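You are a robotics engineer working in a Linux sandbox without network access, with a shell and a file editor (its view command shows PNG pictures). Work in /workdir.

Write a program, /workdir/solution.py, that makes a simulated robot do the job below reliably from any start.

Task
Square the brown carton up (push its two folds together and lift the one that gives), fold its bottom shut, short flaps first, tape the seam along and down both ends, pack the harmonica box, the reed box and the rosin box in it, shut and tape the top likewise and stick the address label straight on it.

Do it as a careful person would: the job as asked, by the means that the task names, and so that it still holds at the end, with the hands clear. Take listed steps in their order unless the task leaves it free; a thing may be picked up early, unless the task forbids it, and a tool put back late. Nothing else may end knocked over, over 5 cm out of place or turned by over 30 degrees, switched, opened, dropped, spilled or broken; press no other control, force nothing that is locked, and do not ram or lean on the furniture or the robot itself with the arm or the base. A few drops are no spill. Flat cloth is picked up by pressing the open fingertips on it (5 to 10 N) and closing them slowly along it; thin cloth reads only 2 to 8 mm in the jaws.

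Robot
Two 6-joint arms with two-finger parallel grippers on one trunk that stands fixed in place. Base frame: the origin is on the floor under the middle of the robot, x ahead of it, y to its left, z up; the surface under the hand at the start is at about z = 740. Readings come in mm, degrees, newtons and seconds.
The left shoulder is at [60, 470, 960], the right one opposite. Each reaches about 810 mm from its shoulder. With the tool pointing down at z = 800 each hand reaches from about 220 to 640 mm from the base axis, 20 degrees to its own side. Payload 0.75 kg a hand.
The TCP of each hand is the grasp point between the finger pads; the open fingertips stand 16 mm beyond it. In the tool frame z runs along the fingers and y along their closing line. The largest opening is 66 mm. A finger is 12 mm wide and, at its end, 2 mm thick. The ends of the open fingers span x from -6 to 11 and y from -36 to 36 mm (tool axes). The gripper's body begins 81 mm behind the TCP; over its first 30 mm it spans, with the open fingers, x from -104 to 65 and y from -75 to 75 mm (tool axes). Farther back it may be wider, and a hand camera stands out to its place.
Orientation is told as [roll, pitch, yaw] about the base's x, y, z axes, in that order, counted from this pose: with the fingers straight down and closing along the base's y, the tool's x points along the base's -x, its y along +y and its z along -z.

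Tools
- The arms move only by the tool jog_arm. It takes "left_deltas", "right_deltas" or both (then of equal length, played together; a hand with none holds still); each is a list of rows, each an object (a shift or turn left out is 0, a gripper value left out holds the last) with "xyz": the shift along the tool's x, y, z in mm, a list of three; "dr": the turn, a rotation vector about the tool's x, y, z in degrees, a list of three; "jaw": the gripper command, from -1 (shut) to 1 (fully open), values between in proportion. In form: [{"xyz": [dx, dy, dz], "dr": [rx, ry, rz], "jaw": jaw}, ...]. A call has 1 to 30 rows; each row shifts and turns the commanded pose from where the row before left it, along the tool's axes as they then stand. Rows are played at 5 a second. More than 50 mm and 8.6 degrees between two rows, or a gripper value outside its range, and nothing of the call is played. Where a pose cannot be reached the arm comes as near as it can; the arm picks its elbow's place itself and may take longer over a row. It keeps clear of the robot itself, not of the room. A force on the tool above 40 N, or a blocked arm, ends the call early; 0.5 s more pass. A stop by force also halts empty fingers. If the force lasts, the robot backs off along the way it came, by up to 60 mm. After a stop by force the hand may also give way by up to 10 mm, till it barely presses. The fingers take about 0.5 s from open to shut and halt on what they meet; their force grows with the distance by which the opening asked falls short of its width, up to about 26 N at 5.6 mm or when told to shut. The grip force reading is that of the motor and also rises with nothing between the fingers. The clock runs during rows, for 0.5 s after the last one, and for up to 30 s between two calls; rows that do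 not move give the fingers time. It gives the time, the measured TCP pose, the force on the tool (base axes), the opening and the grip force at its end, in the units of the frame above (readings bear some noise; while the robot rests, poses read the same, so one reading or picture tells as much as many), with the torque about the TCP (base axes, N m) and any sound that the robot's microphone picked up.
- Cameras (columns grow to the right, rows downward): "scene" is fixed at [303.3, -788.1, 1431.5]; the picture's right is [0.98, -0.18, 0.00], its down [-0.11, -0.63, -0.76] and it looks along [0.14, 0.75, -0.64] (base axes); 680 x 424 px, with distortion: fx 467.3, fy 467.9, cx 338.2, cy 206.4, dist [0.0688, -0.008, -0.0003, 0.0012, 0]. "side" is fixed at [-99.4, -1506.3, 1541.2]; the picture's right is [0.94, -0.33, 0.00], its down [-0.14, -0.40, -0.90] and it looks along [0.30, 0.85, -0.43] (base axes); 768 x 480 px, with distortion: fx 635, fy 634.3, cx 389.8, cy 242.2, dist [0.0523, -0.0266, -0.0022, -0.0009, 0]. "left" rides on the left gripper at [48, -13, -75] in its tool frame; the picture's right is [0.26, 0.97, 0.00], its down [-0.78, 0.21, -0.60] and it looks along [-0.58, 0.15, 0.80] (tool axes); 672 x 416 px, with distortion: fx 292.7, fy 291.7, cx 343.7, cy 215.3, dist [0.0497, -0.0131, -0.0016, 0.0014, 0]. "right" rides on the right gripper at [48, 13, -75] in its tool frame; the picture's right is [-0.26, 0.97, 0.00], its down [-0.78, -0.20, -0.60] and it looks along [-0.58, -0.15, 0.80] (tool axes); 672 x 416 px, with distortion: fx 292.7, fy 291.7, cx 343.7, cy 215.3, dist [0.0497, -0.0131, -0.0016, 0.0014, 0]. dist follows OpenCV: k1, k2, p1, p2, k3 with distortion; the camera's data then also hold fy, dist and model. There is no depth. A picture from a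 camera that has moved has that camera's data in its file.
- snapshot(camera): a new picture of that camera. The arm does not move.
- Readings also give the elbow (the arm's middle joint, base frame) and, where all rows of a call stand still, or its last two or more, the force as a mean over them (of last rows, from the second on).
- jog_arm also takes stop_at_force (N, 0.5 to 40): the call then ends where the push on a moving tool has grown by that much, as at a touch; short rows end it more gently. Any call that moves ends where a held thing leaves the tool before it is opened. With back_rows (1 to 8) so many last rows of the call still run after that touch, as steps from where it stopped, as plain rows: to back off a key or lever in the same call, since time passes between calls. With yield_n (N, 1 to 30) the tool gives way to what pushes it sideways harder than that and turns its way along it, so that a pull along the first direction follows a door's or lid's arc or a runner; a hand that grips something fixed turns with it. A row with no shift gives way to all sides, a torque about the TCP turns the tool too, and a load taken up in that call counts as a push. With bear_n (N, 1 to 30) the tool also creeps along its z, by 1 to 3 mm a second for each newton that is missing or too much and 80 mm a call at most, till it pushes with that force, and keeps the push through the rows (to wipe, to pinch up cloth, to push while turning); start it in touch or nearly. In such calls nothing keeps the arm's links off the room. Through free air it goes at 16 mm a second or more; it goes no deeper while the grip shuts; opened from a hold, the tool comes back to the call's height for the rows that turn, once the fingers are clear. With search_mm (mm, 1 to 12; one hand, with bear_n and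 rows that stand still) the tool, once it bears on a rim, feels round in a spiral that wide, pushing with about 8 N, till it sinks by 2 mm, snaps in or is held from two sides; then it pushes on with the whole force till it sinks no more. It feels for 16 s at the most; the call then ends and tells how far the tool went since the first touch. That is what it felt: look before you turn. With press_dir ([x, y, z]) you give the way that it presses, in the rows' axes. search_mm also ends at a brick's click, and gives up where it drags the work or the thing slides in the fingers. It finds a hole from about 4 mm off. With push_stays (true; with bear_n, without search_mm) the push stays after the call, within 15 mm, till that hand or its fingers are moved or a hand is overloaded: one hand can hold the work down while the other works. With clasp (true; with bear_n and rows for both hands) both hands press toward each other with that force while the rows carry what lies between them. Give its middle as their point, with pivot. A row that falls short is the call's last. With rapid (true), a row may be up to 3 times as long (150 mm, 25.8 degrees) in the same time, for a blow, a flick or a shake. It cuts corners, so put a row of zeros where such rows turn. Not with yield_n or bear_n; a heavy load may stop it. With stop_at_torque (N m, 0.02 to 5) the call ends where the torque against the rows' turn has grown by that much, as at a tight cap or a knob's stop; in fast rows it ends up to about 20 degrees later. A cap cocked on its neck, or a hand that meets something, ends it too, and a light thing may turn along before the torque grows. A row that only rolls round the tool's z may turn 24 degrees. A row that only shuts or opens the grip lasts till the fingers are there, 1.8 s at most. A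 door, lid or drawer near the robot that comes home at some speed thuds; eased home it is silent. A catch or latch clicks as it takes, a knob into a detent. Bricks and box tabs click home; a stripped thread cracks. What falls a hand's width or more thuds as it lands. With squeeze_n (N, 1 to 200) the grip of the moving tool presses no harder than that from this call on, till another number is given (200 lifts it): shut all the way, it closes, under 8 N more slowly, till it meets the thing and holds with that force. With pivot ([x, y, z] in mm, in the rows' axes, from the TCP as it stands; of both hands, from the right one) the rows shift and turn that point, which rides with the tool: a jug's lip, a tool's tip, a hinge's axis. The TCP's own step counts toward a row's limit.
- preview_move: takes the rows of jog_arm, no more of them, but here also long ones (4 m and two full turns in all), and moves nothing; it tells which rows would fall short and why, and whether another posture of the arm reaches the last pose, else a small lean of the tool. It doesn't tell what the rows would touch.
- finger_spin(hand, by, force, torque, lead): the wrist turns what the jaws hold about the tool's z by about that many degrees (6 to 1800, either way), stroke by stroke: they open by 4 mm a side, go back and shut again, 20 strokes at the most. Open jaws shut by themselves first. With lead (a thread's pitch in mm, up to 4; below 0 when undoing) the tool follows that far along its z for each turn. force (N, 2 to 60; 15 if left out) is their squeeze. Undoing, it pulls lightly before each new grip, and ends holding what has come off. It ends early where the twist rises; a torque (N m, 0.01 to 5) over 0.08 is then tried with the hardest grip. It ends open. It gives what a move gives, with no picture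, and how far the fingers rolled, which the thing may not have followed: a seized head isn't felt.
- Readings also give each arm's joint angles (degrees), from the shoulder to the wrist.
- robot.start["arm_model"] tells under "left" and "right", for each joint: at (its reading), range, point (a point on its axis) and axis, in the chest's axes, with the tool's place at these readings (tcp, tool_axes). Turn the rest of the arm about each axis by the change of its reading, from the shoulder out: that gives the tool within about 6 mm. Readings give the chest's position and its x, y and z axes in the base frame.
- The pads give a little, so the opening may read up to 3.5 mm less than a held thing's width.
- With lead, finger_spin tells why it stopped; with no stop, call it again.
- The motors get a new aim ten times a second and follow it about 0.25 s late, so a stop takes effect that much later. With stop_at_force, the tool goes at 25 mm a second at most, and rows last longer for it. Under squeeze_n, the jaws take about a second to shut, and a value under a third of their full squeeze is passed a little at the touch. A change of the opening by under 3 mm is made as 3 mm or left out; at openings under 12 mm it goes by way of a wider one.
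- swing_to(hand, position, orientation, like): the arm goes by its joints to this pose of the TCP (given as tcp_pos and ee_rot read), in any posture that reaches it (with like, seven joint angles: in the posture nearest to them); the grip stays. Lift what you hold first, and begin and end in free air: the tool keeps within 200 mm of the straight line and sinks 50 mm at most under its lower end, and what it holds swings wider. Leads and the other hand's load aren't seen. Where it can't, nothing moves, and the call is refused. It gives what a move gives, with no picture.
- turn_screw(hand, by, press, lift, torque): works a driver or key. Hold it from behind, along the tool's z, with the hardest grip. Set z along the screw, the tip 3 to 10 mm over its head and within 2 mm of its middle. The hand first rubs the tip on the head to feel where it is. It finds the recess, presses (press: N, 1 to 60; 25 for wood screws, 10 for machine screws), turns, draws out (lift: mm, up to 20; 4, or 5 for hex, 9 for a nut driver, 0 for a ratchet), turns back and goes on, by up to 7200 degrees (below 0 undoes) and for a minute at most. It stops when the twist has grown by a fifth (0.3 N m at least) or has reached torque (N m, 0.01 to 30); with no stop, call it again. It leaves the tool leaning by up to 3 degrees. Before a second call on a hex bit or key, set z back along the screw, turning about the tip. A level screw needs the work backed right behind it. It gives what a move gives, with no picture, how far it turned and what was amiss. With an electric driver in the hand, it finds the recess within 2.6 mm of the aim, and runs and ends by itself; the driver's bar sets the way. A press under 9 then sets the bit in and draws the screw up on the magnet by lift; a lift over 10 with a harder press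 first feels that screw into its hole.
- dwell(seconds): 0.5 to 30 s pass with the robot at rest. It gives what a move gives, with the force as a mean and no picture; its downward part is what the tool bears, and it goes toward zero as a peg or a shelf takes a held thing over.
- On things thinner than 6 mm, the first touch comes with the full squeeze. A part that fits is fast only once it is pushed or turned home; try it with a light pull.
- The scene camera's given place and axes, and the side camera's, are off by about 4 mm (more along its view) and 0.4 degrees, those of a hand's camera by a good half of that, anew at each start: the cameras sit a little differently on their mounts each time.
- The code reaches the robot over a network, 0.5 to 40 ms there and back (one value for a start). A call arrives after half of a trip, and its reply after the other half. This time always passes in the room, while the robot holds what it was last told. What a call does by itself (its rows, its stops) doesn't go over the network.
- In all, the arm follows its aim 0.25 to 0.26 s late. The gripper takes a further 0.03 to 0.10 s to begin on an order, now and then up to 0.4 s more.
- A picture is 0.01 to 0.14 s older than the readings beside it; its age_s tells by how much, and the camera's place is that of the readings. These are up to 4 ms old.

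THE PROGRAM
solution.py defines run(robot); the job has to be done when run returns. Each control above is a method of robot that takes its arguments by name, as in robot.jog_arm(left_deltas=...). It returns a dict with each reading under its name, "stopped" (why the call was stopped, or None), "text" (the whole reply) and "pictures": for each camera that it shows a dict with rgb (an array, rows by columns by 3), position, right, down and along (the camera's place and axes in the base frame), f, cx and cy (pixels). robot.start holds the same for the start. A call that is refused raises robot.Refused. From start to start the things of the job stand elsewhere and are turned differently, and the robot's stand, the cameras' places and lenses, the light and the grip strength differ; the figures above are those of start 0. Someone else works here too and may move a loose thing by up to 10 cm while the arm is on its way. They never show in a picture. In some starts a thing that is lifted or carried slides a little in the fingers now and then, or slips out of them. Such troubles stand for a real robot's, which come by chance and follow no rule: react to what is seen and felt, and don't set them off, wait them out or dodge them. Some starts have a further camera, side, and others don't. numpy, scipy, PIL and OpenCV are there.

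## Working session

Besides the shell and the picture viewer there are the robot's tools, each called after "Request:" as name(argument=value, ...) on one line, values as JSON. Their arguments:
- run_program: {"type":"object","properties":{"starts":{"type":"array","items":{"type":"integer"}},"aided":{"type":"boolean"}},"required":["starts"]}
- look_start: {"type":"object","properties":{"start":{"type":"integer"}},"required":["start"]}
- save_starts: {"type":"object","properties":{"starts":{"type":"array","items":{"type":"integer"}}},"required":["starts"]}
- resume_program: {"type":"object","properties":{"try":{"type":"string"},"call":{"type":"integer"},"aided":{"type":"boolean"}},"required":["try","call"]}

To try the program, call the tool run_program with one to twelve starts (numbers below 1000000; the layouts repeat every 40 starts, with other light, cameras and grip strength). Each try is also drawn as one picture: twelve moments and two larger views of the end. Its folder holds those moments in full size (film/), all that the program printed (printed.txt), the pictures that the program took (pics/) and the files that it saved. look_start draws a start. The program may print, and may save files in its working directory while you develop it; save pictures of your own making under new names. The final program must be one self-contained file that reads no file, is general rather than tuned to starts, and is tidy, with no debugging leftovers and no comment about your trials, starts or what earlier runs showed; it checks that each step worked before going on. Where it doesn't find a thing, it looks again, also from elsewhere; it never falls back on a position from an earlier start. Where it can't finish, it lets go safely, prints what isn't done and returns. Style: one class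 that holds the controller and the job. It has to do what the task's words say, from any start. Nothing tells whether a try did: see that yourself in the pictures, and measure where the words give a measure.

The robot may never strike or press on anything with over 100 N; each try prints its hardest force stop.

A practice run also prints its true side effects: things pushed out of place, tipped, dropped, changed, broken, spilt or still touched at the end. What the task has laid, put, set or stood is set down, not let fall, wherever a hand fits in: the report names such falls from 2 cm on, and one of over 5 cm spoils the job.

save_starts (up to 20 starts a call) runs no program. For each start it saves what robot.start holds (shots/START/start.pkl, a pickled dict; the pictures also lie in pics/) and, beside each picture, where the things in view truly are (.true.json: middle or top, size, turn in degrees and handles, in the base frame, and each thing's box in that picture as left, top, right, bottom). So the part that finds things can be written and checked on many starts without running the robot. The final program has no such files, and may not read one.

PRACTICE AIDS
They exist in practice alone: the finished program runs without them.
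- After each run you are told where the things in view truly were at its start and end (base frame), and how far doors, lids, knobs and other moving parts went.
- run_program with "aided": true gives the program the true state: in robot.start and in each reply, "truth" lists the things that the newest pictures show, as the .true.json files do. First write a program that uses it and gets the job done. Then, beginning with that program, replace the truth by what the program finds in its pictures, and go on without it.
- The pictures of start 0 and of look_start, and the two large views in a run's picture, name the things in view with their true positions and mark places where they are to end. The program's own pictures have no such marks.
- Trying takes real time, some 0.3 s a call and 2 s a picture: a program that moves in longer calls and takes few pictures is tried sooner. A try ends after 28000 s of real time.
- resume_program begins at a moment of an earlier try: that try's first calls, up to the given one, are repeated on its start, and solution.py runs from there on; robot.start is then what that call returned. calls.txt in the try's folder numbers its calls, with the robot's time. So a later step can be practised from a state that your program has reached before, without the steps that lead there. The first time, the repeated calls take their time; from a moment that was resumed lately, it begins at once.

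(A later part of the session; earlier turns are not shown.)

View /workdir/work/c1.png

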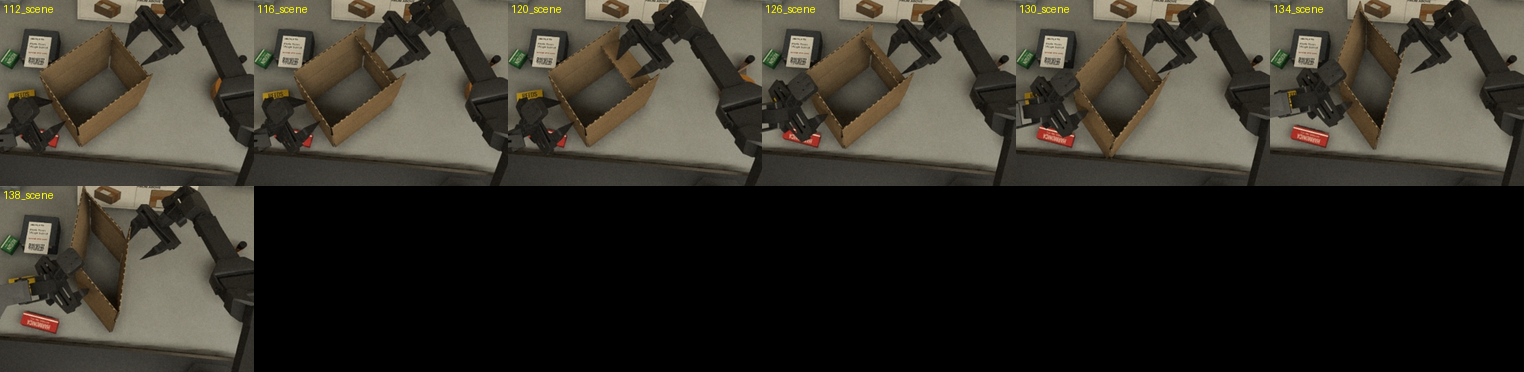

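```bash
cd /workdir; ls work work/src runs | head -150
```

```text
runs:
003_start1
004_start1
005_start1
006_start1
007_start1
008_start1
009_start1
010_start1
011_start1
012_start1
013_start1
014_start1
015_start1
016_start1
017_start1
018_start1
019_start1
020_start1
021_start1
022_start1
023_start0
023_start14
023_start2
023_start32
024_start1
024_start14
025_start1
026_start1
027_start1
028_start1
029_start1
030_start1
031_start1
032_start1
033_start1
034_start1
035_start1
036_start1
037_start1
038_start1
039_start1
040_start1
041_start1
042_start1
043_start1

work:
__pycache__
base.py
bot.py
bot_old.py
build.sh
c1.png
cal1.py
cal2.py
cal3.py
dev.py
edge.py
film.py
geo.pkl
gunx.py
lay.py
lg
m1.png
m2.png
maps.py
mont.py
rect.py
sag.py
sq.py
src
tr.py
trk.py

work/src:
00_head.py
10_geom.py
20_ctl.py
50_square.py
52_stand.py
55_clasp.py
60_fold.py
70_tape.py
```

```bash
cd /workdir/work/src; cat 00_head.py 10_geom.py 20_ctl.py
```

```text
"""Squares a flat carton, tapes its bottom, packs three boxes, tapes its top and labels it."""
import itertools
import math
from types import SimpleNamespace

import cv2
import numpy as np
from scipy.optimize import least_squares
from scipy.spatial.transform import Rotation

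# Lengths are in mm, angles in degrees. A pose is a pair (position, axes as columns).
TABLE = 740.0
LEFT, RIGHT = HANDS = ("left", "right")
SIDE = {LEFT: -1, RIGHT: 1}
SHOULDER = {LEFT: np.array([60.0, 470, 960]), RIGHT: np.array([60.0, -470, 960])}
UPPER_ARM, FOREARM, HAND, ELBOW_OFFSET = 305.9, 300.0, 199.8, 11.31
LIMITS = np.array([[-175.0, 175], [-104, 70], [2, 178], [-175, 175], [-105, 126], [-175, 175]])
FRICTION_LAG = np.array([0.27, 0.5, 0.48, 0.15, 0.15, 0.33])
SOFTNESS = np.array([0.8, 0.32, 0.31, 0.7, 0.4, 2.5])  # degrees that a joint gives for each N m
FLANGE = np.array([[0.0, 0, 1], [0, 1, 0], [-1, 0, 0]])
DOWN = np.diag([-1.0, 1, -1])
UP = np.array([0.0, 0, 1])
OPENING = 66.0
# Half sizes of the squared carton: along its seam, across it, up its walls and up to the edges of its open flaps.
LENGTH, BREADTH, WALL, TALL = 123.5, 88.5, 50.5, 137.0


def vec(*values):
    return np.array(values, float)


def unit(v):
    return np.asarray(v, float) / np.linalg.norm(v)


def sin(angle):
    return math.sin(math.radians(angle))


def cos(angle):
    return math.cos(math.radians(angle))


def wrap(angle, period=360):
    return (angle + period / 2) % period - period / 2


def heading(v):
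    return math.degrees(math.atan2(v[1], v[0]))


def rx(a):
    return np.array([[1, 0, 0], [0, cos(a), -sin(a)], [0, sin(a), cos(a)]])


def ry(a):
    return np.array([[cos(a), 0, sin(a)], [0, 1, 0], [-sin(a), 0, cos(a)]])


def rz(a):
    return np.array([[cos(a), -sin(a), 0], [sin(a), cos(a), 0], [0, 0, 1]])


def turn(rotvec):
    return cv2.Rodrigues(np.radians(np.asarray(rotvec, float)))[0]


def turn_between(a, b):
    """The rotation vector that takes axes a to axes b, told in a."""
    return np.degrees(Rotation.from_matrix(a.T @ b).as_rotvec())


def lean(azimuth, tilt, roll=0):
    """Tool axes that point down, leaned by tilt toward azimuth and rolled about the fingers."""
    return rz(azimuth) @ ry(-tilt) @ DOWN @ rz(roll)


def tip_at(point, axes):
    """The pose that puts the shut fingertips over a point, their lowest corner at its height."""
    low = min(axes[2] @ vec(x, y, 16) for x in (-5, 9) for y in (-2, 2))
    middle = axes @ vec(2, 0, 16)
    return np.asarray(point, float) - vec(middle[0], middle[1], low), axes


def touching(point, axes, toward):
    """The pose in which the shut fingertips, coming toward a face, meet it at a point."""
    corner = vec(2, 0, 16) + np.clip(5 * axes.T @ toward, -1, 1) * (7, 2, 0)
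    return point - axes @ corner, axes


def give(hand, q, force, point):
    """How far the soft joints turn under a force on a point of the tool."""
    (tcp, axes), elbow, wrist, joints = linkage(hand, q)
    levers = tcp + axes @ point - np.array([SHOULDER[hand]] * 2 + [elbow] + [wrist] * 3)
    return SOFTNESS * np.sum(np.cross(levers / 1000, force) * joints, axis=1)


def pressing(hand, pose, force, point=(0, 0, 16)):
    """The pose to aim at so that the soft arm, held at this pose, pushes with this force at a point of the tool."""
    for q in inverse(hand, pose):
        return forward(hand, q + give(hand, q, force, point))
    return pose


def shifted(pose, by):
    return pose[0] + by, pose[1]


def backed(pose, by):
    """The pose drawn back along the fingers."""
    return shifted(pose, -by * pose[1][:, 2])


def placed(frame, pose):
    """A pose that is told in a frame, in the frame's own terms."""
    return frame[0] + frame[1] @ pose[0], frame[1] @ pose[1]


def linkage(hand, q):
    """TCP pose, elbow, wrist and the axes of the six joints."""
    s = SIDE[hand]
    waist = rz(s * q[0])
    elbow = SHOULDER[hand] + UPPER_ARM * (waist @ ry(q[1] + ELBOW_OFFSET))[:, 2]
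    fore = waist @ ry(q[1] + q[2] - 90)
    wrist = elbow + FOREARM * fore[:, 0]
    bent = fore @ rx(s * q[3]) @ ry(q[4])
    axes = bent @ rx(s * q[5]) @ FLANGE
    joints = [s * UP, waist[:, 1], waist[:, 1], s * fore[:, 0], bent[:, 1], s * bent[:, 0]]
    return (wrist + HAND * axes[:, 2], axes), elbow, wrist, joints


def forward(hand, q):
    return linkage(hand, q)[0]


def inverse(hand, pose):
    """The joint angles, within their limits, that reach a pose: none, one or two sets."""
    s = SIDE[hand]
    w = pose[0] - HAND * pose[1][:, 2] - SHOULDER[hand]
    reach, out = np.linalg.norm(w), math.hypot(w[0], w[1])
    if not 120 < reach < UPPER_ARM + FOREARM - 1:
        return []
    upper = math.degrees(math.atan2(out, w[2])
                         - math.acos((UPPER_ARM ** 2 + reach ** 2 - FOREARM ** 2) / (2 * UPPER_ARM * reach)))
    slope = math.degrees(math.atan2(UPPER_ARM * cos(upper) - w[2], out - UPPER_ARM * sin(upper)))
    m = (rz(heading(w)) @ ry(slope)).T @ pose[1] @ FLANGE.T
    bend = math.degrees(math.acos(min(1, max(-1, m[0, 0]))))
    first, last = heading((-m[2, 0], m[1, 0])), heading((m[0, 2], m[0, 1]))
    arm = (s * heading(w), upper - ELBOW_OFFSET, slope + 90 - upper + ELBOW_OFFSET)
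    both = (vec(*arm, s * first, bend, s * last), vec(*arm, s * wrap(first + 180), -bend, s * wrap(last + 180)))
    return [q for q in both if slack(q) >= 0]


def slack(q):
    """How far the joints are from their limits."""
    return min((q - LIMITS[:, 0]).min(), (LIMITS[:, 1] - q).min())


def sag(hand, q):
    """How far the arm's own weight bends each of its soft joints."""
    (tcp, axes), elbow, wrist, joints = linkage(hand, q)
    mass = tcp - axes @ vec(30, 0, 100)
    arms = [(elbow + wrist + mass) / 3 - SHOULDER[hand], (wrist + mass) / 2 - elbow] + [mass - wrist] * 3
    levers = [(j[1] * a[0] - j[0] * a[1]) / 1000 for j, a in zip(joints[1:], arms)]
    return vec(0, *levers) * (0, 3.0, 2.1, 4.5, 2.2, 2.5)


def distance(a, b):
    """The least distance between two sets of balls (x, y, z, radius)."""
    return (np.linalg.norm(a[:, None, :3] - b[:, :3], axis=2) - a[:, 3:] - b[:, 3]).min()


def part(ways, first, last=None):
    return {hand: poses[first:last] for hand, poses in ways.items()}


def block(middle, size, yaw=0):
    """An obstacle: a box standing upright."""
    return vec(*middle), rz(yaw), vec(*size) / 2


def lattice(xs, ys, zs, radius=4):
    return [(*p, radius) for p in itertools.product(xs, ys, zs)]


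# The gripper as balls (x, y, z, radius) in the tool frame.
GRIPPER = np.array(
    lattice((-16, 16), np.linspace(-72, 72, 7), (-77, -96)) + lattice((-113, -88, -64), (-20, 20), (-97, -134))
    + lattice((48, 62), (-28, 0, 28), (-74, -89)) + lattice((-24, 26), (-26, 26), (-48,))
    + lattice((-8,), (0,), (-112,), 34) + lattice((0,), (0,), (-145, -175, -205), 37), float)
FINGER = np.array([(2, 1, 10, 6), (2, 5, -6, 11), (2, 11, -26, 17)], float)


class Packer:
    """Drives the two arms, finds the things in the pictures and does the job."""

    def __init__(self, robot):
        self.robot = robot
        self.last = dict(robot.start)
        self.random = np.random.default_rng(0)
        self.offset = {h: np.zeros(6) for h in HANDS}  # true joint angles minus read ones
        self.bias = {h: np.zeros(6) for h in HANDS}  # where the joints rest beyond what sag() tells
        self.play = {h: np.zeros(6) for h in HANDS}  # the way each joint last moved
        self.burden = {h: (0, np.zeros(3)) for h in HANDS}  # the weight that a hand carries, and its middle
        self.aimed = {h: self.joints(h) for h in HANDS}
        self.command = {h: forward(h, self.drive(h, self.aimed[h], 0)) for h in HANDS}
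        self.anchored = {h: False for h in HANDS}  # whether the robot is known to hold self.command
        self.load = {h: np.zeros((0, 4)) for h in HANDS}  # what a hand carries, as balls
        self.room = {"table": block((500, 0, TABLE - 200), (2000, 3000, 400)),
                     "shelf": block((-100, 0, 690), (580, 1300, 290)),
                     "wall": block((500, 900, 1000), (3000, 500, 2000))}

    # ---- Moving the arms

    def call(self, name, **arguments):
        reply = getattr(self.robot, name)(**arguments)
        self.last.update(reply)
        return reply

    def joints(self, hand):
        return np.delete(vec(*self.last[hand + "_joint angles"]), 2) + self.offset[hand]

    def pose(self, hand):
        """Where the tool is: its reading, corrected by the joints' offsets."""
        q = self.joints(hand)
        (p0, axes0), (p1, axes1) = forward(hand, q - self.offset[hand]), forward(hand, q)
        roll, pitch, yaw = self.last[hand + "_ee_rot"]
        return self.last[hand + "_tcp_pos"] + p1 - p0, axes1 @ axes0.T @ rz(yaw) @ ry(pitch) @ rx(roll) @ DOWN

    def goal(self, hand):
        return forward(hand, self.aimed[hand])

    def miss(self, hand):
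        """How far something keeps the tool from its goal."""
        return self.pose(hand)[0] - self.goal(hand)[0]

    def gap(self, hand):
        return self.last[hand + "_finger_gap"]

    def drive(self, hand, q, play):
        """The joint command under which the arm comes to rest at q."""
        weight, middle = self.burden[hand]
        return (q - self.offset[hand] - self.bias[hand] - sag(hand, q) + FRICTION_LAG * play
                + give(hand, q, weight * UP, middle))

    def play_joints(self, paths, hold=0, **options):
        """Plays equally long lists of joint angles, one a hand. Raises if the robot stops them."""
        paths = {h: list(qs) + [qs[-1]] * hold for h, qs in paths.items()}
        for first in range(0, len(next(iter(paths.values()))), 30):
            rows = {}
            for hand, qs in paths.items():
                rows[hand + "_deltas"] = []
                for q in qs[first:first + 30]:
                    self.play[hand] = np.clip(self.play[hand] + (q - self.aimed[hand]) * 4, -1, 1)
                    (p0, axes0), (p1, axes1) = self.command[hand], forward(hand, self.drive(hand, q, self.play[hand]))
                    rows[hand + "_deltas"].append({"xyz": (axes0.T @ (p1 - p0)).tolist(),
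                                                   "dr": turn_between(axes0, axes1).tolist()})
                    self.command[hand], self.aimed[hand] = (p1, axes1), q
            try:
                stopped = self.call("jog_arm", **rows, **options)["stopped"]
            except self.robot.Refused as refusal:
                stopped = str(refusal)
            if stopped:
                for hand in paths:
                    self.aimed[hand], self.play[hand], self.anchored[hand] = self.joints(hand), np.zeros(6), False
                    self.command[hand] = forward(hand, self.drive(hand, self.aimed[hand], 0))
                raise RuntimeError("a move was stopped: " + stopped)

    def chain(self, ways, begin, step, angle):
        """Joint angles, a list a hand, from begin along lists of poses in straight lines and small steps. Also gives
        the places of the poses in these lists. None where a pose can't be reached without a jump."""
        paths, marks = {h: [begin[h]] for h in ways}, [0]
        for k in range(len(next(iter(ways.values())))):
            starts = {h: forward(h, paths[h][-1]) for h in ways}
            moves = {h: (ways[h][k][0] - p, turn_between(axes, ways[h][k][1])) for h, (p, axes) in starts.items()}
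            full = 1 / math.ceil(max(max(np.linalg.norm(d) / step, np.linalg.norm(w) / angle, 1) - 1e-6
                                     for d, w in moves.values()))
            done, stride = 0, full
            while done < 1 - 1e-6:
                share, found = min(done + stride, 1), {}
                for h, (p, axes) in starts.items():
                    pose = p + share * moves[h][0], axes @ turn(share * moves[h][1])
                    found[h] = next((q for q in inverse(h, pose) if np.abs(q - paths[h][-1]).max() < 2 * angle + 4), None)
                if any(q is None for q in found.values()):
                    stride /= 2
                    if stride < full / 10:
                        return None
                    continue
                done, stride = share, min(2 * stride, full)
                for h in ways:
                    paths[h].append(found[h])
            marks.append(len(paths[h]) - 1)
        return paths, marks

    def follow(self, ways, step=20, angle=5, **options):
        """Takes one hand or both along lists of poses in straight lines."""
        found = self.chain(ways, self.aimed, step, angle)
        if not found:
            raise RuntimeError("a pose is out of reach")
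        self.play_joints({h: path[1:] for h, path in found[0].items()}, **options)

    def go(self, hand, *poses, **options):
        self.follow({hand: poses}, **options)

    def nudge(self, hand, by, **options):
        self.go(hand, shifted(self.goal(hand), by), **options)

    def settle(self, poses, rounds=2, limit=20):
        """Brings the tools' points to these poses against light loads, by aiming beyond them."""
        for _ in range(rounds):
            beyond = {h: self.goal(h)[0] - self.pose(h)[0] for h in poses}
            if max(np.linalg.norm(self.pose(h)[0] - pose[0]) for h, pose in poses.items()) < 1:
                break
            self.follow({h: [shifted(pose, np.clip(beyond[h], -limit, limit))] for h, pose in poses.items()}, step=6, hold=1)

    def grip(self, gaps, **options):
        """Sets the opening of one hand or both."""
        self.call("jog_arm", **{h + "_deltas": [{"jaw": 2 * g / OPENING - 1}] * 3 for h, g in gaps.items()}, **options)

    def learn(self, hand):
        """In free air: takes what the arm is off its goal into the next commands."""
        self.bias[hand] += 0.6 * np.clip(self.joints(hand) - self.aimed[hand], -3, 3)

    def anchor(self, hand):
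        """In free air: tells the robot the command outright, as rows only add to it."""
        q = self.drive(hand, self.aimed[hand], self.play[hand])
        position, axes = forward(hand, q)
        angles = Rotation.from_matrix(axes @ DOWN.T).as_euler("xyz", degrees=True)
        try:
            reply = self.call("swing_to", hand=hand, position=position.tolist(), orientation=angles.tolist(),
                              like=np.insert(q, 2, 0).tolist())
        except self.robot.Refused:
            return
        self.command[hand], self.anchored[hand] = (position, axes), not reply["stopped"]

    # ---- Keeping clear of things

    def balls(self, hand, q, gap=None):
        """The arm and what it carries as balls (x, y, z, radius) in the base frame."""
        (tcp, axes), elbow, wrist, _ = linkage(hand, q)
        finger = FINGER + (0, (self.gap(hand) if gap is None else gap) / 2, 0, 0)
        tool = np.vstack([finger, finger * (1, -1, 1, 1), GRIPPER, self.load[hand]])
        tool[:, :3] = tcp + tool[:, :3] @ axes.T
        links = np.vstack([np.linspace(wrist, elbow, 7), np.linspace(elbow, SHOULDER[hand], 6)[1:]])
        return np.vstack([tool, np.column_stack([links, np.full(len(links), 45)])])

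    def clearance(self, hand, q, ignore=(), other=None, fingers=True, gap=None):
        """The least distance from the arm to the room, to its own upper part and to the other arm's balls."""
        balls = self.balls(hand, q, gap)[0 if fingers else 2 * len(FINGER):]
        nearest = []
        for name, (middle, axes, half) in self.room.items():
            if name not in ignore:
                out = np.abs((balls[:, :3] - middle) @ axes) - half
                depth = np.linalg.norm(np.maximum(out, 0), axis=1) + np.minimum(out.max(axis=1), 0)
                nearest.append((depth - balls[:, 3]).min())
        column = [(*SHOULDER[h][:2], z, 85) for h in HANDS for z in (860, 930)]
        nearest.append(distance(balls[:-12], np.vstack([balls[-5:], column])) - 10)
        if other is not None:
            nearest.append(distance(balls, other) - 10)
        return min(nearest)

    def other_arm(self, hand):
        other = LEFT if hand == RIGHT else RIGHT
        return self.balls(other, self.aimed[other])

    def leg(self, hand, a, b):
        """Joint angles from a to b in steps that fit a row. The forearm doesn't roll while the wrist is straight."""
        corners = [a, b]
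        if a[4] * b[4] < 0:
            straight = a + (b - a) * a[4] / (a[4] - b[4])
            corners[1:1] = [straight + (end - straight) * min(1, 12 / abs(end[4])) * (1, 1, 1, 0, 1, 1) for end in (a, b)]
        path = []
        for a, b in zip(corners, corners[1:]):
            tcps = np.array([forward(hand, q)[0] for q in np.linspace(a, b, 5)])
            d = np.abs(b - a)
            n = math.ceil(max(4 * np.linalg.norm(np.diff(tcps, axis=0), axis=1).max() / 35,
                              (d[0] + abs((b - a)[1:3].sum()) + d[3:].sum()) / 8, d.max() / 7, 1))
            path += list(np.linspace(a, b, n + 1)[1:])
        return path

    def route(self, hand, target):
        """A path of joint angles through free air to target."""
        start, other = self.aimed[hand], self.other_arm(hand)
        ends = [(forward(hand, q)[0], self.clearance(hand, q, other=other) - 3) for q in (start, target)]

        def clear(q):
            tcp = forward(hand, q)[0]
            need = min([30] + [room + 0.15 * np.linalg.norm(tcp - place) for place, room in ends])
            return self.clearance(hand, q, other=other) >= need

        def free(a, b):
            path = self.leg(hand, a, b)
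            return all(clear(q) for q in path[3::4]) and all(clear(q) for q in path)

        def cost(way):
            return sum(np.abs((b - a) * (2, 2, 1.5, 1, 1, 0.7)).max() for a, b in zip(way, way[1:]))

        def raised(q):
            return [c for rise in (60, 150) for c in inverse(hand, shifted(forward(hand, q), rise * UP))
                    if np.abs(c - q).max() < 60 and abs(c[4]) > 15]

        trees, ways = ([[start]], [[target]]), [[start, target]] if free(start, target) else []
        for attempt in range(400):
            if ways and (attempt > 12 or len(ways[0]) == 2):
                break
            mine, theirs = trees[attempt % 2], trees[1 - attempt % 2]
            if attempt < 2:
                tries = raised(mine[0][0])
            else:
                mix, spread = self.random.random(), min(1 + attempt / 30, 3)
                tries = [start + mix * (target - start) + vec(0, -12, -8, 0, 0, 0)
                         + spread * self.random.normal(0, (12, 12, 12, 25, 25, 25))]
            for q in tries:
                if slack(q) < 6 or abs(q[4]) < 15 or q[1] + ELBOW_OFFSET + 25 < -q[2] / 2 or not clear(q):
                    continue
                joined = [next((way for way in sorted(tree, key=lambda w: cost([w[-1], q]))[:3] if free(way[-1], q)), None)
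                          for tree in (mine, theirs)]
                for tree, way in zip((mine, theirs), joined):
                    if way:
                        tree.append(way + [q])
                if all(joined):
                    ways.append((joined[0] + [q] + joined[1][::-1])[::1 - 2 * (attempt % 2)])
        if not ways:
            raise RuntimeError(f"the {hand} arm finds no free way")
        way = min(ways, key=cost)
        return [q for a, b in zip(way, way[1:]) for q in self.leg(hand, a, b)]

    def travel(self, hand, target):
        """Takes the arm through free air to these joint angles."""
        for _ in range(3):
            self.play_joints({hand: self.route(hand, target)})
            if np.abs(self.joints(hand) - target).max() < 12:
                if not self.anchored[hand]:
                    self.anchor(hand)
                self.learn(hand)
                return
            self.aimed[hand] = min(inverse(hand, self.goal(hand)), key=lambda q: np.abs(q - self.joints(hand)).max())
        raise RuntimeError(f"the {hand} arm doesn't get where it is sent")

    def rate(self, hand, poses, ignore=(), gap=None, other=None):
        """The best way to hold the arm along poses, as a score and the joint angles at each; under 0 it won't do."""
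        best = (-1000, None)
        if not all(inverse(hand, pose) for pose in poses):
            return best
        for first in inverse(hand, poses[0]):
            found = self.chain({hand: poses[1:]}, {hand: first}, 60, 15)
            if not found:
                continue
            path = found[0][hand]
            ease = min(min(slack(q) - 4, abs(q[4]) - 10, (q[2] - 26) * 0.7) for q in path)
            if ease > 0:
                room = min(self.clearance(hand, q, ignore, other, False, gap) for q in path)
                ease = min(ease, room - 3, self.clearance(hand, first, (), other, True, gap) - 5)
            score = ease if ease < 0 else min(ease, 25) + 10 / (1 + np.abs(first - self.aimed[hand]).max() / 100)
            best = max(best, (score, [path[k] for k in found[1]]), key=lambda entry: entry[0])
        return best

    def choose(self, hand, way, options, **checks):
        """Of the options, the one whose poses way(*option) suit the arm best, and the joint angles to begin with."""
        rated = [(*self.rate(hand, way(*option), **checks), option) for option in options]
        score, path, option = max(rated, key=lambda entry: entry[0])
        self.note(hand, "chooses", option, "score %.0f" % score)
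        if score < 0:
            raise RuntimeError(f"the {hand} hand has no room or reach for the next move")
        return option, path[0]

    def ready_both(self, way, options, **checks):
        """Takes both arms to the beginning of those poses way(hand, *option) that suit them best and keep them
        apart, and gives these."""
        rated = {}
        for hand in HANDS:
            entries = [(*self.rate(hand, way(hand, *option), **checks), option) for option in options[hand]]
            rated[hand] = [(score, path, option, [self.balls(hand, q) for q in path])
                           for score, path, option in sorted(entries, key=lambda entry: -entry[0])[:8] if score >= 0]

        def merit(pair):
            room = min(distance(a, b) for a, b in zip(pair[0][3], pair[1][3]))
            return min(pair[0][0], pair[1][0], room - 5) + 0.01 * (pair[0][0] + pair[1][0])

        best = max(itertools.product(rated[LEFT], rated[RIGHT]), key=merit, default=None)
        if best is None or merit(best) < 0:
            raise RuntimeError("the two hands have no room or reach for the next move")
        self.note("both choose", best[0][2], best[1][2], "score %.0f" % merit(best))
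        for hand, entry in zip(HANDS, best):
            self.travel(hand, entry[1][0])
        return {hand: way(hand, *entry[2]) for hand, entry in zip(HANDS, best)}
```

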